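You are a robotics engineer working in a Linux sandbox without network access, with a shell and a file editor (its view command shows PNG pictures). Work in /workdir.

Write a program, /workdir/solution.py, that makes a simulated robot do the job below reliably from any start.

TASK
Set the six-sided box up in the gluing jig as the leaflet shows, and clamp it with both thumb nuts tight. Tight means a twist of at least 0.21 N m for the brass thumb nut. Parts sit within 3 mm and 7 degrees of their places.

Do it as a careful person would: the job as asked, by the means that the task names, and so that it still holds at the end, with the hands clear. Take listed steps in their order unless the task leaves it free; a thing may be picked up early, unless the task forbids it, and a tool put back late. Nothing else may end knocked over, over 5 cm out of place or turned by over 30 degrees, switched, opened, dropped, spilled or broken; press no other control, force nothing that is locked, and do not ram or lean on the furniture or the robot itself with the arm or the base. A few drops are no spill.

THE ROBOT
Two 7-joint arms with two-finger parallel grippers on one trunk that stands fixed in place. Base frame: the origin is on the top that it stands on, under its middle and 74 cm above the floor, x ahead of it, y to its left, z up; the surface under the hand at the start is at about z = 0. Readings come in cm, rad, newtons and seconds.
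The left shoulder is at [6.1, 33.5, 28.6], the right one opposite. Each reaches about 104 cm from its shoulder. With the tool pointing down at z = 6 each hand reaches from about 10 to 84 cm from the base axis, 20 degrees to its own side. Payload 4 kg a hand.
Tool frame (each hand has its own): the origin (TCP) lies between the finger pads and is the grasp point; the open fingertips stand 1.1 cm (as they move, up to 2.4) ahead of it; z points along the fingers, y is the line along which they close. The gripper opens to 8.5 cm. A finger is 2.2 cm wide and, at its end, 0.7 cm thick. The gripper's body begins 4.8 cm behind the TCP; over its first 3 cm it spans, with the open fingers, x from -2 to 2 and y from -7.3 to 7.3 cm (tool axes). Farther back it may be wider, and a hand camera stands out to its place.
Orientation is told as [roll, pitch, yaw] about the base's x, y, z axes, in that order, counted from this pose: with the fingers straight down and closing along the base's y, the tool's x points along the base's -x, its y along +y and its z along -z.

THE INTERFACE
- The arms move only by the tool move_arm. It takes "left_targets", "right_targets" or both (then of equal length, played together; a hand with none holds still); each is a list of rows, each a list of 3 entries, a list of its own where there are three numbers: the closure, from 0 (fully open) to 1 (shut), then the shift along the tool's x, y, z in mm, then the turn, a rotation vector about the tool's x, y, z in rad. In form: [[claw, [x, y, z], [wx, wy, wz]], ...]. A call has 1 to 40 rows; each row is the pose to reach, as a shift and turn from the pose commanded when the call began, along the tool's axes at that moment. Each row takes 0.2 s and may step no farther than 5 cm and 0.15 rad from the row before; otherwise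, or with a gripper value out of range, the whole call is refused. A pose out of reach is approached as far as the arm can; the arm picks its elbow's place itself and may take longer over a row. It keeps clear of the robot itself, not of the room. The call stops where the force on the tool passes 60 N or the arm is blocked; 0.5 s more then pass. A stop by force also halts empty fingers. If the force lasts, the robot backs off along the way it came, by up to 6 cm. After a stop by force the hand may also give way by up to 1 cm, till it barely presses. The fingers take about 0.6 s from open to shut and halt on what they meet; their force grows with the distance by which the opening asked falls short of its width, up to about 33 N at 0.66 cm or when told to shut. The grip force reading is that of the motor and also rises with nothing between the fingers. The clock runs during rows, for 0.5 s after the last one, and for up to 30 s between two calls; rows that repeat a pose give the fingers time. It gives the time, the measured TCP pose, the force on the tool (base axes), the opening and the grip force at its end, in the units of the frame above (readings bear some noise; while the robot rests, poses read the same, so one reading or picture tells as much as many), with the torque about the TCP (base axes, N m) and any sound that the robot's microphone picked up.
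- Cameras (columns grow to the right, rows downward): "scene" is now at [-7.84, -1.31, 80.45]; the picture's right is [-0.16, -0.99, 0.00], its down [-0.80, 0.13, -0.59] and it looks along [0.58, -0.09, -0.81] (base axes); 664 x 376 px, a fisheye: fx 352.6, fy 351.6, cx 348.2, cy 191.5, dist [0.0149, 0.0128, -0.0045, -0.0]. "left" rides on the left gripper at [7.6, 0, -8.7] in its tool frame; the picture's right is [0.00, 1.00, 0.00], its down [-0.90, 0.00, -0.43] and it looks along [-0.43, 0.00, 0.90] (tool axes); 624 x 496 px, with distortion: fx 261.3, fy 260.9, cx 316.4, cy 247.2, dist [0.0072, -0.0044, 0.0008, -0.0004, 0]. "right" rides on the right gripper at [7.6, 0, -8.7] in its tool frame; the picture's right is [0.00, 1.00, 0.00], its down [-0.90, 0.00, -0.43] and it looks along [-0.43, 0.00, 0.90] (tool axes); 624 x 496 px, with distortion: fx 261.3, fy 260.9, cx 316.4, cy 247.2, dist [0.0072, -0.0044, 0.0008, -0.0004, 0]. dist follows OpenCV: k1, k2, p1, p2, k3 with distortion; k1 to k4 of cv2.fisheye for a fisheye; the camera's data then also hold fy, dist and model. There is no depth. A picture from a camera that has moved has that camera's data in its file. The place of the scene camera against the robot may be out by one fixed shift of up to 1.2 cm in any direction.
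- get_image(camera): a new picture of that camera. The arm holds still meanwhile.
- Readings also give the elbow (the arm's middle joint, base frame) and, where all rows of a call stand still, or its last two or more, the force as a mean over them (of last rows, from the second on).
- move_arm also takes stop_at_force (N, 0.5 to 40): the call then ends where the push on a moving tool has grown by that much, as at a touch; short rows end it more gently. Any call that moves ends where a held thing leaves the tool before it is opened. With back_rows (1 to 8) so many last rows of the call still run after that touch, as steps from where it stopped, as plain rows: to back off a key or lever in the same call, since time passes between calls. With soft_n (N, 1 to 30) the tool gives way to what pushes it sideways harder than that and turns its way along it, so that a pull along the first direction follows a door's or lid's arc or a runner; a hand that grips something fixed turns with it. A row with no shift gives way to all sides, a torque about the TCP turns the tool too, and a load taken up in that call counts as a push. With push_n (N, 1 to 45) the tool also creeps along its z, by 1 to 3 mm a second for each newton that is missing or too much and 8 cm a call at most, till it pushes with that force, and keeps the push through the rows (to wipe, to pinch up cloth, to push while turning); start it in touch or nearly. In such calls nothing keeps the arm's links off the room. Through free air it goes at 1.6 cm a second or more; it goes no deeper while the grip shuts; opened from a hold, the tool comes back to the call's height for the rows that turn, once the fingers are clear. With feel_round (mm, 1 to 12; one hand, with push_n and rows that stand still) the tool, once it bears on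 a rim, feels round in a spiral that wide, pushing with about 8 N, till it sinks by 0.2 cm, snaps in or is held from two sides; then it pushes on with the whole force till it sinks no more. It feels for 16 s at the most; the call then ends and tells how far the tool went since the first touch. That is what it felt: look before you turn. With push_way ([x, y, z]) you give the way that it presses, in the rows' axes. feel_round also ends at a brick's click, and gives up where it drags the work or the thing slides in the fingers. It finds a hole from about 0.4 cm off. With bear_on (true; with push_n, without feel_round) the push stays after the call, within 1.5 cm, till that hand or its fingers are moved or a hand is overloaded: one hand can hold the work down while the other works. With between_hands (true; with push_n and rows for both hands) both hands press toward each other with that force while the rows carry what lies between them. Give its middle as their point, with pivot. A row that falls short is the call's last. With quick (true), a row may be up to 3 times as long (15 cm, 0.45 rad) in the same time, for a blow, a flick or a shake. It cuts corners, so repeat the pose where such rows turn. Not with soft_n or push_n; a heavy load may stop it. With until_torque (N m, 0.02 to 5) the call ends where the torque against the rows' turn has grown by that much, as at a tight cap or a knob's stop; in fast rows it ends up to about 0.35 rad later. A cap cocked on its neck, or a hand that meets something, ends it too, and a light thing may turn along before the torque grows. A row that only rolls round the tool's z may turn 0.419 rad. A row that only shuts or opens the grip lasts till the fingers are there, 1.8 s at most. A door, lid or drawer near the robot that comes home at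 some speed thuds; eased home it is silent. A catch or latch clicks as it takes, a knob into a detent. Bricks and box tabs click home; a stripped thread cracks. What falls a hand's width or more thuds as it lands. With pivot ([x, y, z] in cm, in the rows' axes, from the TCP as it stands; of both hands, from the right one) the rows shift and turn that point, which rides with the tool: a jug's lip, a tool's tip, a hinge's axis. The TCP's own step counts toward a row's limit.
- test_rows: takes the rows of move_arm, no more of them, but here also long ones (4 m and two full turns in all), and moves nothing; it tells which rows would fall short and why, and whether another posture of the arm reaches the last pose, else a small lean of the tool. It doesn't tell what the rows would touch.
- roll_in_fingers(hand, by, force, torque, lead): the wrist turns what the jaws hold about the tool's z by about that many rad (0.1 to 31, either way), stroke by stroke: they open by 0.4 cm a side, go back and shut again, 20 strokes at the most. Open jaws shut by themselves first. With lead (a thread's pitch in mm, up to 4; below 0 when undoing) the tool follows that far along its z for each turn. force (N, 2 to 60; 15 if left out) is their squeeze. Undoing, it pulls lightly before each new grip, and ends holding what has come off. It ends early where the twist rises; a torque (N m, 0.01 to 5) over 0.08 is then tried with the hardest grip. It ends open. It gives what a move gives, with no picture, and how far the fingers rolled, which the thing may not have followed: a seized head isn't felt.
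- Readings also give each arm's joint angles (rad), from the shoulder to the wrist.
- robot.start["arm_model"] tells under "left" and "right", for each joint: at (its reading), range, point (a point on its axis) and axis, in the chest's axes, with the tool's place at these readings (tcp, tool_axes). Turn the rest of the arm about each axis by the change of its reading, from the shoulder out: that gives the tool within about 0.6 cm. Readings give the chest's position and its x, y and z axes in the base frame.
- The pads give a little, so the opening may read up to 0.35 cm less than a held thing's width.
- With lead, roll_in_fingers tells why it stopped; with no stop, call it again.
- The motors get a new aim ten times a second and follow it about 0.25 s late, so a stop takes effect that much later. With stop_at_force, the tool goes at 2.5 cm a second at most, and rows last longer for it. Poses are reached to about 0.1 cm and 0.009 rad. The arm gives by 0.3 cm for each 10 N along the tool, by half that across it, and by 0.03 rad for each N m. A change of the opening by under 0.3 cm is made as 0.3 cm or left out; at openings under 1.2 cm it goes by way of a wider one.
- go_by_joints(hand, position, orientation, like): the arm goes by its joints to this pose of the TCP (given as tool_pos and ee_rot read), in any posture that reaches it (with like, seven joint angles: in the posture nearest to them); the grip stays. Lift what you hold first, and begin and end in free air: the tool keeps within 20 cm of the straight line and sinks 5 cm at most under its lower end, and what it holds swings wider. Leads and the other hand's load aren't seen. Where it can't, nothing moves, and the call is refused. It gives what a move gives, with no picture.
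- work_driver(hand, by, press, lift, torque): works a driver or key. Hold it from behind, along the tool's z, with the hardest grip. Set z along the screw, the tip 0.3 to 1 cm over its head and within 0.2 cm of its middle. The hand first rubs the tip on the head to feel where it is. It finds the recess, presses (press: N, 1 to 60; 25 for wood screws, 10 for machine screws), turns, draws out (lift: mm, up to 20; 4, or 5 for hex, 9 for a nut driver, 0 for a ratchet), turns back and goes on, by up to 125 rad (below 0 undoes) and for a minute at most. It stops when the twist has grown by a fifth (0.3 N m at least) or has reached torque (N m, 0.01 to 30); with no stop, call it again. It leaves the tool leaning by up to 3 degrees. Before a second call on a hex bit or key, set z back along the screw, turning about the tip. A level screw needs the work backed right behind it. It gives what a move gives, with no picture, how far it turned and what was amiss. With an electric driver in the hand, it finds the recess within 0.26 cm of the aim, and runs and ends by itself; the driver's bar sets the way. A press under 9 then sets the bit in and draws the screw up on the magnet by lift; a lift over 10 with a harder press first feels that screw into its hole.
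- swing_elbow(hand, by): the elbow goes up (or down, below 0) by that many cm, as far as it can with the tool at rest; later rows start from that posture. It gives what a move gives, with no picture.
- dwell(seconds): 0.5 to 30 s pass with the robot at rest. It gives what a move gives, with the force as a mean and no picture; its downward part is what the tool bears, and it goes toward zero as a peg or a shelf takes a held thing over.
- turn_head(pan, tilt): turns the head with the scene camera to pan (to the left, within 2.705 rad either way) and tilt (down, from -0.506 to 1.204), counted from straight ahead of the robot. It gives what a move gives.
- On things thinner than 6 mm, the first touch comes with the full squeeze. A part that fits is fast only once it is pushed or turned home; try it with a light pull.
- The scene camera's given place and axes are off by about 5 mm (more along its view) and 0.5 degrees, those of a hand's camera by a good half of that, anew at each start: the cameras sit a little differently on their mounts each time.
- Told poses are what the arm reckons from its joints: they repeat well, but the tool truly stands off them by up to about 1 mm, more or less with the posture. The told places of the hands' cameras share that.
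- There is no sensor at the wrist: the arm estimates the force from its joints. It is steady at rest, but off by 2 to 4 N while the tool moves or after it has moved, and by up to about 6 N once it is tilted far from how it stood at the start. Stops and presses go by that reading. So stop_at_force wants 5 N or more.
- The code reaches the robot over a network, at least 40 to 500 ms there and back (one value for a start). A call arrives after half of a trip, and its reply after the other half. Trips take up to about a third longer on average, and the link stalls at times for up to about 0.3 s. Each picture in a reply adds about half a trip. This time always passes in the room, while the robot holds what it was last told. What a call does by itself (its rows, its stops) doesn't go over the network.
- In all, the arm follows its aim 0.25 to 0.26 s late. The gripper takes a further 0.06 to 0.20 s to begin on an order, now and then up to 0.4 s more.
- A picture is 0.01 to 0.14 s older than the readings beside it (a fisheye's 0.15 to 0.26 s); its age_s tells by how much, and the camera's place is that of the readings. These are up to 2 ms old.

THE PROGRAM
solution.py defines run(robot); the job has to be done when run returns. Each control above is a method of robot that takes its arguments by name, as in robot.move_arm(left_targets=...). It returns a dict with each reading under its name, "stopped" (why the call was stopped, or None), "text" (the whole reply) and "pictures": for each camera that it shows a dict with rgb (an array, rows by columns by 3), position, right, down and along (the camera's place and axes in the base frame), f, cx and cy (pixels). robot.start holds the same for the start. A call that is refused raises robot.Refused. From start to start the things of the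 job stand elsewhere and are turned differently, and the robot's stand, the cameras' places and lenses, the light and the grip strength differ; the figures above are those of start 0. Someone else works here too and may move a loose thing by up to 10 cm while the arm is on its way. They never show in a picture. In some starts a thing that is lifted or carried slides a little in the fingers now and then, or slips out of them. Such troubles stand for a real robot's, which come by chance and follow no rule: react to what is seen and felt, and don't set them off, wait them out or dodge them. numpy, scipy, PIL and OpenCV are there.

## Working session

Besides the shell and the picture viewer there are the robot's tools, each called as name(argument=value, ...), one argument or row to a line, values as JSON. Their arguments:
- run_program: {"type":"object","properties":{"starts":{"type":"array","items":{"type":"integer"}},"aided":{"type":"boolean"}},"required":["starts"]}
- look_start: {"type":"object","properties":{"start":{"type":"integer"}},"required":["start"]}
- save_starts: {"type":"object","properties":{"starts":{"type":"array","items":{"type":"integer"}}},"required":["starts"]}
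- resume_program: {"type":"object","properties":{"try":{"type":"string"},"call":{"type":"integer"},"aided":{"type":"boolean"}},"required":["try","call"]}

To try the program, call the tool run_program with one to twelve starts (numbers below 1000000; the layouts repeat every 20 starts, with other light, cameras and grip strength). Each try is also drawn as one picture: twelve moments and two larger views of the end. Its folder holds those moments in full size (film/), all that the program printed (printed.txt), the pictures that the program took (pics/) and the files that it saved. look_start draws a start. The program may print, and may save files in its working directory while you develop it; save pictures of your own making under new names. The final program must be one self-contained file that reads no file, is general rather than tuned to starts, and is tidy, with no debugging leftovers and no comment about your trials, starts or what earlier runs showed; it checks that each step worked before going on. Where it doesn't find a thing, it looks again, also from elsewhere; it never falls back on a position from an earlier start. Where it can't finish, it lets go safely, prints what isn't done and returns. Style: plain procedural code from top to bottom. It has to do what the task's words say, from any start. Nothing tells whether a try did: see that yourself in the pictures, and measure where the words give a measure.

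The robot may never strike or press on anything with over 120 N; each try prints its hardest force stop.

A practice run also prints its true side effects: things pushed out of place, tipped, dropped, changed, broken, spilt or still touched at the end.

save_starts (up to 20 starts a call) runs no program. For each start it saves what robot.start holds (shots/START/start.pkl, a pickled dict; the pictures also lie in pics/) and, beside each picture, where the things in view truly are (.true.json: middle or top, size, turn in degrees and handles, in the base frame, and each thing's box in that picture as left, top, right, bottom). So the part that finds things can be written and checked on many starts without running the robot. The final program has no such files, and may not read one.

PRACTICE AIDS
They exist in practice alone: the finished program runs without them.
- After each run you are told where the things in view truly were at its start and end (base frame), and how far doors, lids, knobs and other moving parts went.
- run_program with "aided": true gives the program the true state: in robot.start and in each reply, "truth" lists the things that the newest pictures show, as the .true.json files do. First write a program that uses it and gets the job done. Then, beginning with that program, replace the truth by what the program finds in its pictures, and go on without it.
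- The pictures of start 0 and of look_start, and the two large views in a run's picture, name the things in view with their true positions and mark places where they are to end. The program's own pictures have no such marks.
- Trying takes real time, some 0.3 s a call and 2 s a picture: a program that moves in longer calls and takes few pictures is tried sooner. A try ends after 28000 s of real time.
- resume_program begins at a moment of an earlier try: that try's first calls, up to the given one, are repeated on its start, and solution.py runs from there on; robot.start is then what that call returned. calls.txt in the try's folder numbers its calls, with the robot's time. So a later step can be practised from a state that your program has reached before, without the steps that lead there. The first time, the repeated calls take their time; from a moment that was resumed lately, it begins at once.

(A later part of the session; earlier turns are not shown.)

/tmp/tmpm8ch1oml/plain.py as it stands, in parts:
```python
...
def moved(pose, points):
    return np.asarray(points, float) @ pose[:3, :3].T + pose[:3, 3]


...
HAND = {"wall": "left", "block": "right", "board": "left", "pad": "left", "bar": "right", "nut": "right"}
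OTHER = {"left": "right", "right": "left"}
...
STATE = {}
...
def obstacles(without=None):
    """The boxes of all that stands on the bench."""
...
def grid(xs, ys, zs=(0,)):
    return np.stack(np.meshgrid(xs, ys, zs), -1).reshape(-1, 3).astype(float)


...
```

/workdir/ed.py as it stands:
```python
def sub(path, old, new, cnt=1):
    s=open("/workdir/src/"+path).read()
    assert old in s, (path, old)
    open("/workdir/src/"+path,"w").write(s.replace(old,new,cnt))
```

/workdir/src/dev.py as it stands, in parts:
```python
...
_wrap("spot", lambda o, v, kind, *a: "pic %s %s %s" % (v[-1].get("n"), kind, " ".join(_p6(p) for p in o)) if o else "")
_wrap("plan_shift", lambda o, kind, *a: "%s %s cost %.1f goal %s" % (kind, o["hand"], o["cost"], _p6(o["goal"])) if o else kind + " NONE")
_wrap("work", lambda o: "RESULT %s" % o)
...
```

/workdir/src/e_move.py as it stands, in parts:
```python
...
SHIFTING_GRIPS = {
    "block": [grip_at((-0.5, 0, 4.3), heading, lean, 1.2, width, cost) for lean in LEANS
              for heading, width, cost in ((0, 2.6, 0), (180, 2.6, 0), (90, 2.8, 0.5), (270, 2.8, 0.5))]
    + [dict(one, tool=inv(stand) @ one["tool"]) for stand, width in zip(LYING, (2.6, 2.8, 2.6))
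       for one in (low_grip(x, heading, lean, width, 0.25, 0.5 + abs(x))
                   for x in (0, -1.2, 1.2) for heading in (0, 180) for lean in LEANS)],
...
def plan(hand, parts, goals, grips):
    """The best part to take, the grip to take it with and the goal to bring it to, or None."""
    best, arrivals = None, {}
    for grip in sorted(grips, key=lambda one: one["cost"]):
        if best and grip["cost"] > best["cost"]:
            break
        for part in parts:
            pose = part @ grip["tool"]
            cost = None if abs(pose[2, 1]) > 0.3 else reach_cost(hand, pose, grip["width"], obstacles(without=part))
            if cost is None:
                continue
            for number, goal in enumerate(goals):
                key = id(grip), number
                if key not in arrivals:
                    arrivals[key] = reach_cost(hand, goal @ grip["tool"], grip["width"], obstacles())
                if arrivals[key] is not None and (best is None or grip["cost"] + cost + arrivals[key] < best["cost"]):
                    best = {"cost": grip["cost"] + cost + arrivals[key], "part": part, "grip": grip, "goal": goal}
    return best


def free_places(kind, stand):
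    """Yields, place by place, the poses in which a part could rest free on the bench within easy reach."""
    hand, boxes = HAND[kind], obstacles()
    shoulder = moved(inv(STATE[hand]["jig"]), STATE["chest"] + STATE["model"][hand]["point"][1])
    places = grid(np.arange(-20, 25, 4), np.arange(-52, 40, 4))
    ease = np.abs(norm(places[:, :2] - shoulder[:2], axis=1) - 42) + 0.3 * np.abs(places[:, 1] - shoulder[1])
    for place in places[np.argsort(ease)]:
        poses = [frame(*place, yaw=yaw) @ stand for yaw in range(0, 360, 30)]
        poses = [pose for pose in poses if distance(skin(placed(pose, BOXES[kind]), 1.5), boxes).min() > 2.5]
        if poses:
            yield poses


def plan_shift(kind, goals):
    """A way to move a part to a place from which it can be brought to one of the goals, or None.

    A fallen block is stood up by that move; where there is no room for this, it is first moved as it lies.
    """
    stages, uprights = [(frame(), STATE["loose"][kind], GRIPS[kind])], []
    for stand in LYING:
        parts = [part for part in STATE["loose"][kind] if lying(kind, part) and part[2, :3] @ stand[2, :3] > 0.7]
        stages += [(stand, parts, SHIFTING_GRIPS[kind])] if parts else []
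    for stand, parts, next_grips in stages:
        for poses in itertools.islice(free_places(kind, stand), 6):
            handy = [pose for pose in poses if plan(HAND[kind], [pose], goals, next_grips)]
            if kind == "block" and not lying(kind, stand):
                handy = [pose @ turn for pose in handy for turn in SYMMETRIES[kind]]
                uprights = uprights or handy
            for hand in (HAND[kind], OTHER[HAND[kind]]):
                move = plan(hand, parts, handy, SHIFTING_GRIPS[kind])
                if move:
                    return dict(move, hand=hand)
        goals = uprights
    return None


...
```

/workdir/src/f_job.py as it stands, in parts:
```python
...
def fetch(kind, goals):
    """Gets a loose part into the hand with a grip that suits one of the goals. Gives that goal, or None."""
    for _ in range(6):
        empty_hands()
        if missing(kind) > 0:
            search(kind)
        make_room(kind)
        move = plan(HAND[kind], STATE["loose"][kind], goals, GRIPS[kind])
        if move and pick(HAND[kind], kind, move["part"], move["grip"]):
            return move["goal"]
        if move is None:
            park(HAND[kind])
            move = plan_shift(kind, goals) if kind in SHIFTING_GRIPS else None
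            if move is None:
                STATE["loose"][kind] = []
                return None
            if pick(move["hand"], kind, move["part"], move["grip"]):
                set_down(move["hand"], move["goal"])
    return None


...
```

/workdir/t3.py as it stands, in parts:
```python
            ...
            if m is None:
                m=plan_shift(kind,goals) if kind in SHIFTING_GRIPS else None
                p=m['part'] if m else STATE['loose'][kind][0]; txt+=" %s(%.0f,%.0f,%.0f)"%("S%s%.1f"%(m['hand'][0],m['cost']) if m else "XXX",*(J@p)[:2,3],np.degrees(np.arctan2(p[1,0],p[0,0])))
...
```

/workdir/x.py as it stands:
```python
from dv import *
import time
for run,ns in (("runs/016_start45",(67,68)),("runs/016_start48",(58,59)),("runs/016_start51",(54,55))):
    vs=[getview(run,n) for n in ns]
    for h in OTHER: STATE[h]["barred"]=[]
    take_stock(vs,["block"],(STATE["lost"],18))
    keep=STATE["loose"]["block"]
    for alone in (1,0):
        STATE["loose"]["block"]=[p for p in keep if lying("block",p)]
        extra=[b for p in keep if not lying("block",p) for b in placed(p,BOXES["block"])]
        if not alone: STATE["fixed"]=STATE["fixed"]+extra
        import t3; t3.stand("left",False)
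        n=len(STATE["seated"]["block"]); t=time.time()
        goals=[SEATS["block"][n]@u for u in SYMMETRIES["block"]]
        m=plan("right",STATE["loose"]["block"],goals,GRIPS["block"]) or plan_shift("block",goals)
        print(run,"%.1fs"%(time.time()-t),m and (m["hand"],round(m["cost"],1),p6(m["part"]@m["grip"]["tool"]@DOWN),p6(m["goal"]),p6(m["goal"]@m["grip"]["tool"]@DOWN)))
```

```bash
cd /workdir && cat > e.py <<'E'
from ed import sub
sub("e_move.py",'''def free_places(kind, stand):
    """Yields, place by place, the poses in which a part could rest free on the bench within easy reach."""
    hand, boxes = HAND[kind], obstacles()
    shoulder = moved(inv(STATE[hand]["jig"]), STATE["chest"] + STATE["model"][hand]["point"][1])
    places = grid(np.arange(-20, 25, 4), np.arange(-52, 40, 4))
    ease = np.abs(norm(places[:, :2] - shoulder[:2], axis=1) - 42) + 0.3 * np.abs(places[:, 1] - shoulder[1])
    for place in places[np.argsort(ease)]:''','''def free_places(hands, kind, stand):
    """Yields, place by place, the poses in which a part could rest free on the bench within the hands' easy reach."""
    places, boxes, strain = grid(np.arange(-20, 25, 4), np.arange(-52, 40, 4)), obstacles(), 0
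    for hand in hands:
        away = places - moved(inv(STATE[hand]["jig"]), STATE["chest"] + STATE["model"][hand]["point"][1])
        strain = strain + np.abs(norm(away[:, :2], axis=1) - 42) + 0.3 * np.abs(away[:, 1])
    for place in places[np.argsort(strain)]:''')
sub("e_move.py","def plan_shift(kind, goals):",'def plan_shift(hand, kind, goals):')
sub("e_move.py","free_places(kind, stand), 6","free_places({hand, HAND[kind]}, kind, stand), 6")
sub("e_move.py",'''            for hand in (HAND[kind], OTHER[HAND[kind]]):
                move = plan(hand, parts, handy, SHIFTING_GRIPS[kind])
                if move:
                    return dict(move, hand=hand)
''','''            move = plan(hand, parts, handy, SHIFTING_GRIPS[kind])
            if move:
                return move
''')
sub("e_move.py",'''best = {"cost": grip["cost"] + cost + arrivals[key], "part": part, "grip": grip, "goal": goal}''','''best = {"cost": grip["cost"] + cost + arrivals[key], "hand": hand, "part": part, "grip": grip,
                            "goal": goal}''')
sub("f_job.py",'''            move = plan_shift(kind, goals) if kind in SHIFTING_GRIPS else None
''','''            if kind in SHIFTING_GRIPS:
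                move = plan_shift(HAND[kind], kind, goals) or plan_shift(OTHER[HAND[kind]], kind, goals)
''')
sub("dev.py",'lambda o, kind, *a: "%s %s cost','lambda o, h, kind, *a: "%s %s cost')
E
python3 e.py; sed -i 's/plan_shift("block",goals)/plan_shift("right","block",goals) or plan_shift("left","block",goals)/' x.py; sed -i 's/m=plan_shift(kind,goals) if/m=(plan_shift(h,kind,goals) or plan_shift(OTHER[h],kind,goals)) if/' t3.py; python3 x.py; ./build.sh dev
```

```text
runs/016_start45 28.8s ('right', np.float64(0.5), '(-0.12 -17.49 2.73 | -1.1 6.1 -149.0)', '(14.63 -43.06 1.30 | 90.0 0.0 -60.0)', '(12.00 -44.00 2.64 | 0.0 0.0 -150.0)')
runs/016_start45 27.1s ('right', np.float64(0.5), '(-0.12 -17.49 2.73 | -1.1 6.1 -149.0)', '(14.63 -43.06 1.30 | 90.0 0.0 -60.0)', '(12.00 -44.00 2.64 | 0.0 0.0 -150.0)')
runs/016_start48 0.6s ('right', np.float64(3.8), '(6.98 -41.45 2.74 | 0.1 -40.3 -73.8)', '(12.00 -40.00 5.50 | 180.0 0.0 180.0)', '(12.50 -38.51 4.28 | 0.0 50.0 90.0)')
runs/016_start48 0.6s ('right', np.float64(3.8), '(6.98 -41.45 2.74 | 0.1 -40.3 -73.8)', '(12.00 -40.00 5.50 | 180.0 0.0 180.0)', '(12.50 -38.51 4.28 | 0.0 50.0 90.0)')
runs/016_start51 3.7s ('right', np.float64(2.9), '(-19.65 -4.55 2.60 | 2.1 48.5 -58.7)', '(12.00 -44.00 5.50 | -180.0 0.0 -150.0)', '(11.75 -42.57 4.52 | -0.0 -42.0 -60.0)')
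runs/016_start51 3.6s ('right', np.float64(2.9), '(-19.65 -4.55 2.60 | 2.1 48.5 -58.7)', '(12.00 -44.00 5.50 | -180.0 0.0 -150.0)', '(11.75 -42.57 4.52 | -0.0 -42.0 -60.0)')
```

run_program(
  starts=[44,45,47,48,50,51,52,53,54,55,56,57],
  aided=true,
)

```text
start 44: the program ran to its end; ended at 1633 s after 503 calls; force stops 0; side effects: none; picture: runs/029_start44/film.png
truly, at the start (base frame, cm): small wall board middle [26.0, 28.5, 2.9], turned -90.0 degrees; small wall board middle [29.6, 28.5, 2.9], turned -90.0 degrees; small wall board middle [33.2, 28.5, 2.9], turned -90.0 degrees; small wall board middle [36.8, 28.5, 2.9], turned -90.0 degrees; small wall board middle [40.4, 28.5, 2.9], turned -90.0 degrees; small wall board middle [44.0, 28.5, 2.9], turned -90.0 degrees; red corner block middle [19.6, -27.8, 2.8], turned -176.0 degrees; red corner block middle [29.6, -19.5, 2.8], turned 156.0 degrees; red corner block middle [19.2, -9.0, 2.8], turned 103.0 degrees; red corner block middle [27.7, -8.2, 2.8], turned 129.0 degrees; red corner block middle [34.4, -13.3, 2.8], turned -9.0 degrees; red corner block middle [45.5, -26.6, 2.8], turned -85.0 degrees; six-sided bottom board middle [28.0, 42.5, 5.9], turned 180.0 degrees; pressing pad middle [49.3, 42.8, 1.5], turned 5.0 degrees; green clamp bar middle [51.4, -19.7, 0.7], turned -2.0 degrees; brass thumb nut middle [50.1, -36.8, 0.9], turned -147.0 degrees
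truly, at the end (base frame, cm): small wall board middle [36.4, 6.4, 3.4], turned 60.0 degrees; small wall board middle [32.0, 3.8, 3.4], turned 0.0 degrees; small wall board middle [27.5, 6.4, 3.4], turned -60.0 degrees; small wall board middle [36.5, 11.5, 3.4], turned -60.0 degrees; red corner block middle [28.5, 3.0, 4.0], turned -120.0 degrees; red corner block middle [28.5, 14.9, 4.0], turned 120.0 degrees; red corner block middle [35.5, 3.0, 4.0], turned -60.0 degrees; red corner block middle [25.1, 9.0, 4.0], turned 180.0 degrees; red corner block middle [35.5, 15.0, 4.0], turned 60.0 degrees; red corner block middle [38.9, 9.0, 4.0], turned 0.0 degrees; six-sided bottom board middle [32.0, 9.0, 5.8], turned 30.0 degrees; pressing pad middle [32.0, 8.9, 7.4], turned -30.0 degrees; green clamp bar middle [32.0, 8.9, 9.6], turned 90.0 degrees; brass thumb nut middle [32.0, -0.8, 11.1], turned -89.0 degrees; brass thumb nut middle [32.0, 18.8, 11.1], turned 10.0 degrees; small iron weight middle [36.5, 56.1, 2.2], turned -90.0 degrees
The box is set up and both nuts are tight.

start 45: the program ran to its end; ended at 58 s after 15 calls; force stops 0; side effects: none; picture: runs/029_start45/film.png
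truly, at the start (base frame, cm): small wall board middle [31.0, 28.5, 2.9], turned -90.0 degrees; small wall board middle [34.6, 28.5, 2.9], turned -90.0 degrees; small wall board middle [38.2, 28.5, 2.9], turned -90.0 degrees; small wall board middle [41.8, 28.5, 2.9], turned -90.0 degrees; small wall board middle [45.4, 28.5, 2.9], turned -90.0 degrees; small wall board middle [49.0, 28.5, 2.9], turned -90.0 degrees; red corner block middle [40.8, -5.4, 2.8], turned 72.0 degrees; red corner block middle [31.6, -8.7, 2.8], turned -128.0 degrees; red corner block middle [24.1, 10.4, 2.8], turned -1.0 degrees; red corner block middle [44.2, -11.9, 2.8], turned -173.0 degrees; red corner block middle [38.4, -14.3, 2.8], turned -132.0 degrees; red corner block middle [46.4, -21.0, 2.8], turned 90.0 degrees; six-sided bottom board middle [33.0, 42.5, 5.9], turned 180.0 degrees; pressing pad middle [50.5, 42.4, 1.5], turned -110.0 degrees; green clamp bar middle [63.5, -20.8, 0.7], turned 141.0 degrees; brass thumb nut middle [11.9, -19.5, 0.9], turned -53.0 degrees
truly, at the end (base frame, cm): small wall board middle [31.0, 28.5, 2.9], turned -90.0 degrees; small wall board middle [34.6, 28.5, 2.9], turned -90.0 degrees; small wall board middle [38.2, 28.5, 2.9], turned -90.0 degrees; small wall board middle [41.8, 28.5, 2.9], turned -90.0 degrees; small wall board middle [45.4, 28.5, 2.9], turned -90.0 degrees; small wall board middle [49.0, 28.5, 2.9], turned -90.0 degrees; red corner block middle [40.8, -5.4, 2.8], turned 72.0 degrees; red corner block middle [31.6, -8.7, 2.8], turned -128.0 degrees; red corner block middle [24.1, 10.4, 2.8], turned -1.0 degrees; red corner block middle [44.2, -11.9, 2.8], turned -173.0 degrees; red corner block middle [38.4,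 -14.3, 2.8], turned -132.0 degrees; red corner block middle [46.4, -21.0, 2.8], turned 90.0 degrees; six-sided bottom board middle [33.0, 42.5, 5.9], turned 180.0 degrees; pressing pad middle [50.5, 42.4, 1.5], turned -110.0 degrees; green clamp bar middle [63.5, -20.8, 0.7], turned 141.0 degrees; brass thumb nut middle [11.9, -19.5, 0.9], turned -53.0 degrees
Not done: finding the jig and the steps after it.

start 47: the program ran to its end; ended at 1618 s after 559 calls; force stops 0; side effects: none; picture: runs/029_start47/film.png
truly, at the start (base frame, cm): small wall board middle [21.0, 8.5, 2.9], turned -90.0 degrees; small wall board middle [24.6, 8.5, 2.9], turned -90.0 degrees; small wall board middle [28.2, 8.5, 2.9], turned -90.0 degrees; small wall board middle [31.8, 8.5, 2.9], turned -90.0 degrees; small wall board middle [35.4, 8.5, 2.9], turned -90.0 degrees; small wall board middle [39.0, 8.5, 2.9], turned -90.0 degrees; red corner block middle [19.3, -58.9, 2.8], turned 22.0 degrees; red corner block middle [22.8, -27.2, 2.8], turned 143.0 degrees; red corner block middle [32.4, -25.6, 2.8], turned -3.0 degrees; red corner block middle [25.8, -49.2, 2.8], turned 87.0 degrees; red corner block middle [7.5, -11.7, 2.8], turned -105.0 degrees; six-sided bottom board middle [23.0, 22.5, 5.9], turned -180.0 degrees; pressing pad middle [42.5, 22.8, 1.5], turned -100.0 degrees; green clamp bar middle [34.9, -36.4, 0.7], turned -3.0 degrees; brass thumb nut middle [16.7, -43.3, 0.9], turned -103.0 degrees; leaflet middle [52.9, -11.0, 13.3], turned -90.0 degrees
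truly, at the end (base frame, cm): small wall board middle [31.5, -8.4, 3.4], turned -60.0 degrees; small wall board middle [22.6, -8.4, 3.4], turned -120.0 degrees; small wall board middle [31.5, -13.6, 3.4], turned -120.0 degrees; small wall board middle [27.0, -16.1, 3.4], turned 0.0 degrees; red corner block middle [30.4, -5.0, 4.0], turned 59.0 degrees; red corner block middle [20.1, -11.0, 4.0], turned -179.0 degrees; red corner block middle [33.9, -11.0, 4.0], turned 0.0 degrees; red corner block middle [23.5, -5.0, 4.0], turned 120.0 degrees; red corner block middle [30.5, -17.0, 4.0], turned -60.0 degrees; red corner block middle [23.5, -17.0, 4.0], turned -120.0 degrees; six-sided bottom board middle [26.9, -10.9, 5.8], turned 30.0 degrees; pressing pad middle [27.1, -11.1, 7.4], turned -150.0 degrees; green clamp bar middle [27.1, -10.9, 9.6], turned 90.0 degrees; brass thumb nut middle [27.0, -20.8, 11.1], turned 45.0 degrees; brass thumb nut middle [27.0, -1.2, 11.1], turned 72.0 degrees; grey floor board middle [41.5, 40.0, 6.1], turned 0.0 degrees
The box is set up and both nuts are tight.

start 48: the program ran to its end; ended at 1621 s after 542 calls; force stops 0; side effects: none; picture: runs/029_start48/film.png
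truly, at the start (base frame, cm): small wall board middle [31.0, 23.5, 2.9], turned -90.0 degrees; small wall board middle [34.6, 23.5, 2.9], turned -90.0 degrees; small wall board middle [38.2, 23.5, 2.9], turned -90.0 degrees; small wall board middle [41.8, 23.5, 2.9], turned -90.0 degrees; small wall board middle [45.4, 23.5, 2.9], turned -90.0 degrees; small wall board middle [49.0, 23.5, 2.9], turned -90.0 degrees; red corner block middle [30.7, -27.2, 2.8], turned -179.0 degrees; red corner block middle [41.9, -39.4, 2.8], turned 75.0 degrees; red corner block middle [25.2, -28.4, 2.8], turned 72.0 degrees; red corner block middle [40.6, -12.4, 2.8], turned -101.0 degrees; red corner block middle [36.3, -21.0, 2.8], turned -17.0 degrees; red corner block middle [39.1, -33.6, 2.8], turned 83.0 degrees; six-sided bottom board middle [33.0, 37.5, 5.9], turned 180.0 degrees; pressing pad middle [48.2, 39.2, 1.5], turned -127.0 degrees; green clamp bar middle [54.3, -32.6, 0.7], turned 129.0 degrees; brass thumb nut middle [27.7, -11.8, 0.9], turned -31.0 degrees
truly, at the end (base frame, cm): small wall board middle [41.4, 6.6, 3.4], turned -60.0 degrees; small wall board middle [37.0, -1.2, 3.4], turned 0.0 degrees; small wall board middle [41.4, 1.4, 3.4], turned -120.0 degrees; small wall board middle [32.5, 6.5, 3.4], turned -120.0 degrees; small wall board middle [32.5, 1.4, 3.4], turned 120.0 degrees; red corner block middle [33.5, -2.0, 4.0], turned -120.0 degrees; red corner block middle [40.5, 10.0, 4.0], turned 60.0 degrees; red corner block middle [40.5, -2.0, 4.0], turned -60.0 degrees; red corner block middle [33.5, 10.0, 4.0], turned 119.0 degrees; red corner block middle [43.9, 4.0, 4.0], turned 0.0 degrees; red corner block middle [30.1, 4.0, 4.0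], turned -180.0 degrees; six-sided bottom board middle [36.9, 3.9, 5.8], turned 30.0 degrees; pressing pad middle [37.0, 3.9, 7.4], turned -150.0 degrees; green clamp bar middle [37.1, 4.0, 9.6], turned -90.0 degrees; brass thumb nut middle [37.0, -5.8, 11.1], turned 44.0 degrees; brass thumb nut middle [37.0, 13.8, 11.1], turned -109.0 degrees
The box is set up and both nuts are tight.

start 50: the program ran to its end; ended at 1942 s after 575 calls; force stops 0; side effects: none; picture: runs/029_start50/film.png
truly, at the start (base frame, cm): small wall board middle [31.0, 18.5, 2.9], turned -90.0 degrees; small wall board middle [34.6, 18.5, 2.9], turned -90.0 degrees; small wall board middle [38.2, 18.5, 2.9], turned -90.0 degrees; small wall board middle [41.8, 18.5, 2.9], turned -90.0 degrees; small wall board middle [45.4, 18.5, 2.9], turned -90.0 degrees; small wall board middle [49.0, 18.5, 2.9], turned -90.0 degrees; red corner block middle [15.7, -36.0, 2.8], turned 45.0 degrees; red corner block middle [52.7, -30.9, 2.8], turned 146.0 degrees; red corner block middle [27.6, -38.0, 2.8], turned -64.0 degrees; red corner block middle [23.5, -21.9, 2.8], turned -63.0 degrees; red corner block middle [29.2, -15.1, 2.8], turned 88.0 degrees; red corner block middle [29.4, -28.8, 2.8], turned -115.0 degrees; six-sided bottom board middle [33.0, 32.5, 5.9], turned 180.0 degrees; pressing pad middle [57.5, 32.2, 1.5], turned -106.0 degrees; green clamp bar middle [43.3, -25.8, 0.7], turned 112.0 degrees; brass thumb nut middle [17.9, -25.1, 0.9], turned 125.0 degrees
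truly, at the end (base frame, cm): small wall board middle [32.6, 1.6, 3.4], turned -120.0 degrees; small wall board middle [41.5, 1.5, 3.4], turned -60.0 degrees; small wall board middle [41.4, -3.6, 3.4], turned -120.0 degrees; small wall board middle [37.0, -6.2, 3.4], turned 0.0 degrees; small wall board middle [32.5, -3.6, 3.4], turned 120.0 degrees; red corner block middle [40.5, -7.0, 4.0], turned -61.0 degrees; red corner block middle [40.4, 4.9, 4.0], turned 60.0 degrees; red corner block middle [30.1, -1.0, 4.0], turned 179.0 degrees; red corner block middle [33.5, -7.0, 4.0], turned -119.0 degrees; red corner block middle [43.9, -1.0, 4.0], turned 0.0 degrees; red corner block middle [33.5, 4.9, 4.0], turned 121.0 degrees; six-sided bottom board middle [37.0, -1.0, 5.8], turned 30.0 degrees; pressing pad middle [37.0, -1.0, 7.4], turned -150.0 degrees; green clamp bar middle [37.0, -1.0, 9.6], turned -90.0 degrees; brass thumb nut middle [37.0, 8.8, 11.1], turned -127.0 degrees; brass thumb nut middle [37.0, -10.8, 11.1], turned -3.0 degrees
The box is set up and both nuts are tight.

start 51: the program ran to its end; ended at 2192 s after 852 calls; force stops 0; side effects: none; picture: runs/029_start51/film.png
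truly, at the start (base frame, cm): small wall board middle [31.0, 28.5, 2.9], turned -90.0 degrees; small wall board middle [34.6, 28.5, 2.9], turned -90.0 degrees; small wall board middle [38.2, 28.5, 2.9], turned -90.0 degrees; small wall board middle [41.8, 28.5, 2.9], turned -90.0 degrees; small wall board middle [45.4, 28.5, 2.9], turned -90.0 degrees; small wall board middle [49.0, 28.5, 2.9], turned -90.0 degrees; red corner block middle [15.7, 10.9, 2.8], turned 90.0 degrees; red corner block middle [49.1, 5.6, 2.8], turned -55.0 degrees; red corner block middle [39.8, -8.8, 2.8], turned -88.0 degrees; red corner block middle [21.3, -36.0, 2.8], turned -50.0 degrees; red corner block middle [24.5, -9.2, 2.8], turned 16.0 degrees; red corner block middle [18.4, -1.9, 2.8], turned -122.0 degrees; six-sided bottom board middle [33.0, 42.5, 5.9], turned -180.0 degrees; pressing pad middle [52.6, 42.6, 1.5], turned 21.0 degrees; green clamp bar middle [46.8, -21.9, 0.7], turned -29.0 degrees; brass thumb nut middle [31.2, -35.6, 0.9], turned 31.0 degrees
truly, at the end (base frame, cm): small wall board middle [37.0, 3.9, 3.5], turned 0.0 degrees; small wall board middle [41.5, 6.4, 3.5], turned -120.0 degrees; small wall board middle [41.5, 11.5, 3.5], turned -60.0 degrees; small wall board middle [37.0, 14.1, 3.5], turned 0.0 degrees; small wall board middle [32.6, 6.4, 3.5], turned -60.0 degrees; small wall board middle [32.5, 11.5, 3.5], turned -120.0 degrees; red corner block middle [52.1, -33.9, 1.4], turned 91.0 degrees; red corner block middle [43.9, 9.0, 4.0], turned 0.0 degrees; red corner block middle [30.1, 9.0, 4.0], turned -180.0 degrees; red corner block middle [33.6, 3.1, 4.0], turned -120.0 degrees; red corner block middle [40.4, 15.0, 4.0], turned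 60.0 degrees; red corner block middle [33.6, 14.9, 4.0], turned 120.0 degrees; six-sided bottom board middle [33.0, 42.5, 5.9], turned -180.0 degrees; pressing pad middle [52.6, 42.6, 1.5], turned 21.0 degrees; green clamp bar middle [46.8, -21.9, 0.7], turned -29.0 degrees; brass thumb nut middle [31.2, -35.6, 0.9], turned 31.0 degrees
Not done: setting block 6 in its place and the steps after it.

start 52: the program ran to its end; ended at 1907 s after 623 calls; force stops 0; side effects: none; picture: runs/029_start52/film.png
truly, at the start (base frame, cm): small wall board middle [31.0, 18.5, 2.9], turned -90.0 degrees; small wall board middle [34.6, 18.5, 2.9], turned -90.0 degrees; small wall board middle [38.2, 18.5, 2.9], turned -90.0 degrees; small wall board middle [41.8, 18.5, 2.9], turned -90.0 degrees; small wall board middle [45.4, 18.5, 2.9], turned -90.0 degrees; small wall board middle [49.0, 18.5, 2.9], turned -90.0 degrees; red corner block middle [32.9, -22.4, 2.8], turned 38.0 degrees; red corner block middle [21.3, -2.9, 2.8], turned 61.0 degrees; red corner block middle [38.8, -42.2, 2.8], turned 161.0 degrees; red corner block middle [52.6, -41.7, 2.8], turned 173.0 degrees; red corner block middle [28.5, -41.4, 2.8], turned -40.0 degrees; red corner block middle [47.4, -50.4, 2.8], turned 72.0 degrees; six-sided bottom board middle [33.0, 32.5, 5.9], turned 180.0 degrees; pressing pad middle [53.0, 30.9, 1.5], turned -160.0 degrees; green clamp bar middle [53.2, -32.3, 0.7], turned 7.0 degrees; brass thumb nut middle [29.1, -32.6, 0.9], turned 132.0 degrees
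truly, at the end (base frame, cm): small wall board middle [41.5, -3.6, 3.4], turned -120.0 degrees; small wall board middle [41.5, 1.5, 3.4], turned -60.0 degrees; small wall board middle [37.0, -6.2, 3.4], turned 1.0 degrees; small wall board middle [32.5, 1.5, 3.4], turned -120.0 degrees; small wall board middle [32.5, -3.6, 3.4], turned 120.0 degrees; red corner block middle [33.6, -7.0, 4.0], turned -119.0 degrees; red corner block middle [43.9, -1.0, 4.0], turned 0.0 degrees; red corner block middle [40.4, 4.9, 4.0], turned 60.0 degrees; red corner block middle [33.6, 5.0, 4.0], turned 120.0 degrees; red corner block middle [40.4, -7.0, 4.0], turned -59.0 degrees; red corner block middle [30.1, -1.1, 4.0], turned 178.0 degrees; six-sided bottom board middle [36.9, -1.1, 5.8], turned 30.0 degrees; pressing pad middle [37.0, -1.0, 7.4], turned 150.0 degrees; green clamp bar middle [37.0, -1.0, 9.6], turned 90.0 degrees; brass thumb nut middle [37.0, -10.8, 11.1], turned -34.0 degrees; brass thumb nut middle [37.0, 8.8, 11.1], turned 69.0 degrees
The box is set up and both nuts are tight.

start 53: the program ran to its end; ended at 1644 s after 557 calls; force stops 0; side effects: none; picture: runs/029_start53/film.png
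truly, at the start (base frame, cm): small wall board middle [31.0, 18.5, 2.9], turned -90.0 degrees; small wall board middle [34.6, 18.5, 2.9], turned -90.0 degrees; small wall board middle [38.2, 18.5, 2.9], turned -90.0 degrees; small wall board middle [41.8, 18.5, 2.9], turned -90.0 degrees; small wall board middle [45.4, 18.5, 2.9], turned -90.0 degrees; small wall board middle [49.0, 18.5, 2.9], turned -90.0 degrees; red corner block middle [65.1, -30.6, 2.8], turned -174.0 degrees; red corner block middle [39.5, -46.5, 2.8], turned -43.0 degrees; red corner block middle [49.8, -44.4, 2.8], turned -46.0 degrees; red corner block middle [38.8, -26.3, 2.8], turned 165.0 degrees; red corner block middle [19.5, 3.6, 2.8], turned -65.0 degrees; red corner block middle [21.7, -48.2, 2.8], turned -21.0 degrees; six-sided bottom board middle [33.0, 32.5, 5.9], turned 180.0 degrees; pressing pad middle [44.3, 32.9, 1.5], turned -20.0 degrees; green clamp bar middle [35.7, -34.6, 0.7], turned 3.0 degrees; brass thumb nut middle [32.1, -27.2, 0.9], turned -176.0 degrees
truly, at the end (base frame, cm): small wall board middle [32.6, 1.6, 3.4], turned -120.0 degrees; small wall board middle [32.5, -3.6, 3.4], turned 120.0 degrees; small wall board middle [37.0, -6.1, 3.4], turned 0.0 degrees; small wall board middle [41.5, -3.6, 3.4], turned -120.0 degrees; red corner block middle [40.5, -7.0, 4.0], turned -60.0 degrees; red corner block middle [30.1, -1.1, 4.0], turned 179.0 degrees; red corner block middle [43.9, -1.0, 4.0], turned 0.0 degrees; red corner block middle [40.5, 5.0, 4.0], turned 61.0 degrees; red corner block middle [33.6, 5.0, 4.0], turned 120.0 degrees; red corner block middle [33.5, -7.0, 4.0], turned -120.0 degrees; six-sided bottom board middle [37.0,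 -1.0, 5.8], turned 30.0 degrees; pressing pad middle [37.1, -1.0, 7.4], turned -90.0 degrees; green clamp bar middle [37.0, -1.0, 9.6], turned 90.0 degrees; brass thumb nut middle [37.0, -10.8, 11.1], turned -117.0 degrees; brass thumb nut middle [37.0, 8.8, 11.1], turned -66.0 degrees; brass spacer middle [31.5, 49.6, 1.9], turned -90.0 degrees
The box is set up and both nuts are tight.

start 54: the program ran to its end; ended at 1467 s after 518 calls; force stops 0; side effects: none; picture: runs/029_start54/film.png
truly, at the start (base frame, cm): small wall board middle [31.0, 13.5, 2.9], turned -90.0 degrees; small wall board middle [34.6, 13.5, 2.9], turned -90.0 degrees; small wall board middle [38.2, 13.5, 2.9], turned -90.0 degrees; small wall board middle [41.8, 13.5, 2.9], turned -90.0 degrees; small wall board middle [45.4, 13.5, 2.9], turned -90.0 degrees; small wall board middle [49.0, 13.5, 2.9], turned -90.0 degrees; red corner block middle [39.3, -23.5, 2.8], turned 150.0 degrees; red corner block middle [27.3, -38.9, 2.8], turned 158.0 degrees; red corner block middle [21.7, -27.5, 2.8], turned 49.0 degrees; red corner block middle [34.1, -45.2, 2.8], turned -79.0 degrees; red corner block middle [52.6, -31.3, 2.8], turned 48.0 degrees; red corner block middle [13.9, -39.1, 2.8], turned -145.0 degrees; six-sided bottom board middle [33.0, 27.5, 5.9], turned -180.0 degrees; pressing pad middle [51.7, 26.7, 1.5], turned 91.0 degrees; green clamp bar middle [44.5, -40.1, 0.7], turned -84.0 degrees; brass thumb nut middle [20.7, -50.8, 0.9], turned 24.0 degrees
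truly, at the end (base frame, cm): small wall board middle [32.5, -3.5, 3.4], turned -120.0 degrees; small wall board middle [41.5, -3.4, 3.4], turned -60.0 degrees; small wall board middle [32.6, -8.6, 3.4], turned 120.0 degrees; small wall board middle [37.0, -11.1, 3.4], turned 0.0 degrees; small wall board middle [41.4, -8.6, 3.4], turned -120.0 degrees; red corner block middle [40.5, 0.0, 4.0], turned 60.0 degrees; red corner block middle [30.1, -6.0, 4.0], turned 180.0 degrees; red corner block middle [33.5, -12.0, 4.0], turned -120.0 degrees; red corner block middle [43.9, -6.0, 4.0], turned 1.0 degrees; red corner block middle [33.6, 0.0, 4.0], turned 120.0 degrees; red corner block middle [40.5, -12.0, 4.0], turned -60.0 degrees; six-sided bottom board middle [37.0, -6.0, 5.8], turned 30.0 degrees; pressing pad middle [37.1, -6.1, 7.4], turned 30.0 degrees; green clamp bar middle [37.1, -6.0, 9.6], turned 90.0 degrees; brass thumb nut middle [37.0, 3.8, 11.1], turned 176.0 degrees; brass thumb nut middle [37.0, -15.8, 11.1], turned -64.0 degrees
The box is set up and both nuts are tight.

start 55: the program ran to its end; ended at 1641 s after 554 calls; force stops 0; side effects: none; picture: runs/029_start55/film.png
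truly, at the start (base frame, cm): small wall board middle [26.0, 23.5, 2.9], turned -90.0 degrees; small wall board middle [29.6, 23.5, 2.9], turned -90.0 degrees; small wall board middle [33.2, 23.5, 2.9], turned -90.0 degrees; small wall board middle [36.8, 23.5, 2.9], turned -90.0 degrees; small wall board middle [40.4, 23.5, 2.9], turned -90.0 degrees; small wall board middle [44.0, 23.5, 2.9], turned -90.0 degrees; red corner block middle [25.3, -11.9, 2.8], turned 25.0 degrees; red corner block middle [33.3, -45.6, 2.8], turned -13.0 degrees; red corner block middle [24.3, -21.9, 2.8], turned -161.0 degrees; red corner block middle [34.0, -32.6, 2.8], turned 100.0 degrees; red corner block middle [45.9, -44.5, 2.8], turned -76.0 degrees; red corner block middle [38.1, -14.2, 2.8], turned -10.0 degrees; six-sided bottom board middle [28.0, 37.5, 5.9], turned 180.0 degrees; pressing pad middle [45.6, 38.5, 1.5], turned -167.0 degrees; green clamp bar middle [49.3, -30.6, 0.7], turned -12.0 degrees; brass thumb nut middle [5.6, -22.6, 0.9], turned 177.0 degrees
truly, at the end (base frame, cm): small wall board middle [32.0, -1.2, 3.4], turned 0.0 degrees; small wall board middle [27.5, 1.4, 3.4], turned 120.0 degrees; small wall board middle [36.4, 6.6, 3.4], turned -60.0 degrees; small wall board middle [36.4, 1.4, 3.4], turned -120.0 degrees; small wall board middle [27.5, 6.5, 3.4], turned -121.0 degrees; red corner block middle [35.5, -2.0, 4.0], turned -60.0 degrees; red corner block middle [28.5, -2.0, 4.0], turned -118.0 degrees; red corner block middle [28.5, 9.9, 4.0], turned 120.0 degrees; red corner block middle [25.1, 4.0, 4.0], turned 179.0 degrees; red corner block middle [38.9, 4.0, 4.0], turned 0.0 degrees; red corner block middle [35.5, 10.0, 4.0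], turned 60.0 degrees; six-sided bottom board middle [31.9, 4.0, 5.8], turned 30.0 degrees; pressing pad middle [32.0, 3.9, 7.4], turned 150.0 degrees; green clamp bar middle [32.0, 4.0, 9.6], turned 90.0 degrees; brass thumb nut middle [32.0, 13.8, 11.1], turned 33.0 degrees; brass thumb nut middle [32.0, -5.8, 11.1], turned 153.0 degrees
The box is set up and both nuts are tight.

start 56: the program ran to its end; ended at 1749 s after 577 calls; force stops 0; side effects: none; picture: runs/029_start56/film.png
truly, at the start (base frame, cm): small wall board middle [21.0, 18.5, 2.9], turned -90.0 degrees; small wall board middle [24.6, 18.5, 2.9], turned -90.0 degrees; small wall board middle [28.2, 18.5, 2.9], turned -90.0 degrees; small wall board middle [31.8, 18.5, 2.9], turned -90.0 degrees; small wall board middle [35.4, 18.5, 2.9], turned -90.0 degrees; small wall board middle [39.0, 18.5, 2.9], turned -90.0 degrees; red corner block middle [11.4, -2.5, 2.8], turned 41.0 degrees; red corner block middle [30.6, -51.3, 2.8], turned 122.0 degrees; red corner block middle [43.0, -30.7, 2.8], turned -140.0 degrees; red corner block middle [29.2, -27.6, 2.8], turned -95.0 degrees; red corner block middle [34.2, -32.0, 2.8], turned 76.0 degrees; red corner block middle [25.5, -42.9, 2.8], turned 101.0 degrees; six-sided bottom board middle [23.0, 32.5, 5.9], turned 180.0 degrees; pressing pad middle [39.1, 33.8, 1.5], turned 95.0 degrees; green clamp bar middle [18.5, -17.5, 0.7], turned -11.0 degrees; brass thumb nut middle [14.4, -30.3, 0.9], turned 131.0 degrees
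truly, at the end (base frame, cm): small wall board middle [31.5, -3.6, 3.4], turned 60.0 degrees; small wall board middle [27.0, -6.2, 3.4], turned 0.0 degrees; small wall board middle [22.5, 1.5, 3.4], turned -120.0 degrees; red corner block middle [30.5, -7.0, 4.0], turned -59.0 degrees; red corner block middle [20.1, -1.1, 4.0], turned 179.0 degrees; red corner block middle [23.5, -7.0, 4.0], turned -119.0 degrees; red corner block middle [30.5, 5.0, 4.0], turned 60.0 degrees; red corner block middle [33.9, -1.0, 4.0], turned 0.0 degrees; red corner block middle [23.5, 5.0, 4.0], turned 119.0 degrees; six-sided bottom board middle [27.0, -1.0, 5.8], turned 91.0 degrees; pressing pad middle [27.1, -1.1, 7.4], turned 30.0 degrees; green clamp bar middle [27.0, -0.9, 9.6], turned 90.0 degrees; brass thumb nut middle [27.0, 8.8, 11.1], turned 17.0 degrees; brass thumb nut middle [27.0, -10.8, 11.1], turned 47.0 degrees; grey floor board middle [41.5, 50.0, 6.1], turned 0.0 degrees; small iron weight middle [31.5, 46.1, 2.2], turned -90.0 degrees
The box is set up and both nuts are tight.

start 57: the program ran to its end; ended at 1534 s after 547 calls; force stops 0; side effects: none; picture: runs/029_start57/film.png
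truly, at the start (base frame, cm): small wall board middle [31.0, 18.5, 2.9], turned -90.0 degrees; small wall board middle [34.6, 18.5, 2.9], turned -90.0 degrees; small wall board middle [38.2, 18.5, 2.9], turned -90.0 degrees; small wall board middle [41.8, 18.5, 2.9], turned -90.0 degrees; small wall board middle [45.4, 18.5, 2.9], turned -90.0 degrees; small wall board middle [49.0, 18.5, 2.9], turned -90.0 degrees; red corner block middle [26.9, -21.5, 2.8], turned 29.0 degrees; red corner block middle [40.4, -50.8, 2.8], turned 95.0 degrees; red corner block middle [46.6, -25.3, 2.8], turned -137.0 degrees; red corner block middle [11.5, -21.7, 2.8], turned 147.0 degrees; red corner block middle [15.4, -34.0, 2.8], turned -175.0 degrees; red corner block middle [28.5, -31.0, 2.8], turned -44.0 degrees; six-sided bottom board middle [33.0, 32.5, 5.9], turned 180.0 degrees; pressing pad middle [48.9, 30.4, 1.5], turned -74.0 degrees; green clamp bar middle [17.4, 2.1, 0.7], turned 54.0 degrees; brass thumb nut middle [41.4, -18.9, 0.9], turned -28.0 degrees
truly, at the end (base frame, cm): small wall board middle [32.5, -3.6, 3.4], turned 120.0 degrees; small wall board middle [32.5, 1.5, 3.4], turned -120.0 degrees; small wall board middle [37.0, -6.1, 3.4], turned 0.0 degrees; small wall board middle [41.5, -3.6, 3.4], turned -120.0 degrees; red corner block middle [33.5, -7.0, 4.0], turned -120.0 degrees; red corner block middle [43.9, -1.0, 4.0], turned 0.0 degrees; red corner block middle [40.4, 4.9, 4.0], turned 60.0 degrees; red corner block middle [40.4, -7.0, 4.0], turned -60.0 degrees; red corner block middle [33.5, 4.9, 4.0], turned 120.0 degrees; red corner block middle [30.1, -1.0, 4.0], turned 179.0 degrees; six-sided bottom board middle [36.9, -1.0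, 5.8], turned 30.0 degrees; pressing pad middle [36.9, -1.0, 7.4], turned -90.0 degrees; green clamp bar middle [36.9, -1.0, 9.6], turned -90.0 degrees; brass thumb nut middle [37.0, -10.8, 11.1], turned -164.0 degrees; brass thumb nut middle [37.0, 8.8, 11.1], turned 125.0 degrees; brass spacer middle [31.5, 49.6, 1.9], turned -90.0 degrees
The box is set up and both nuts are tight.
```

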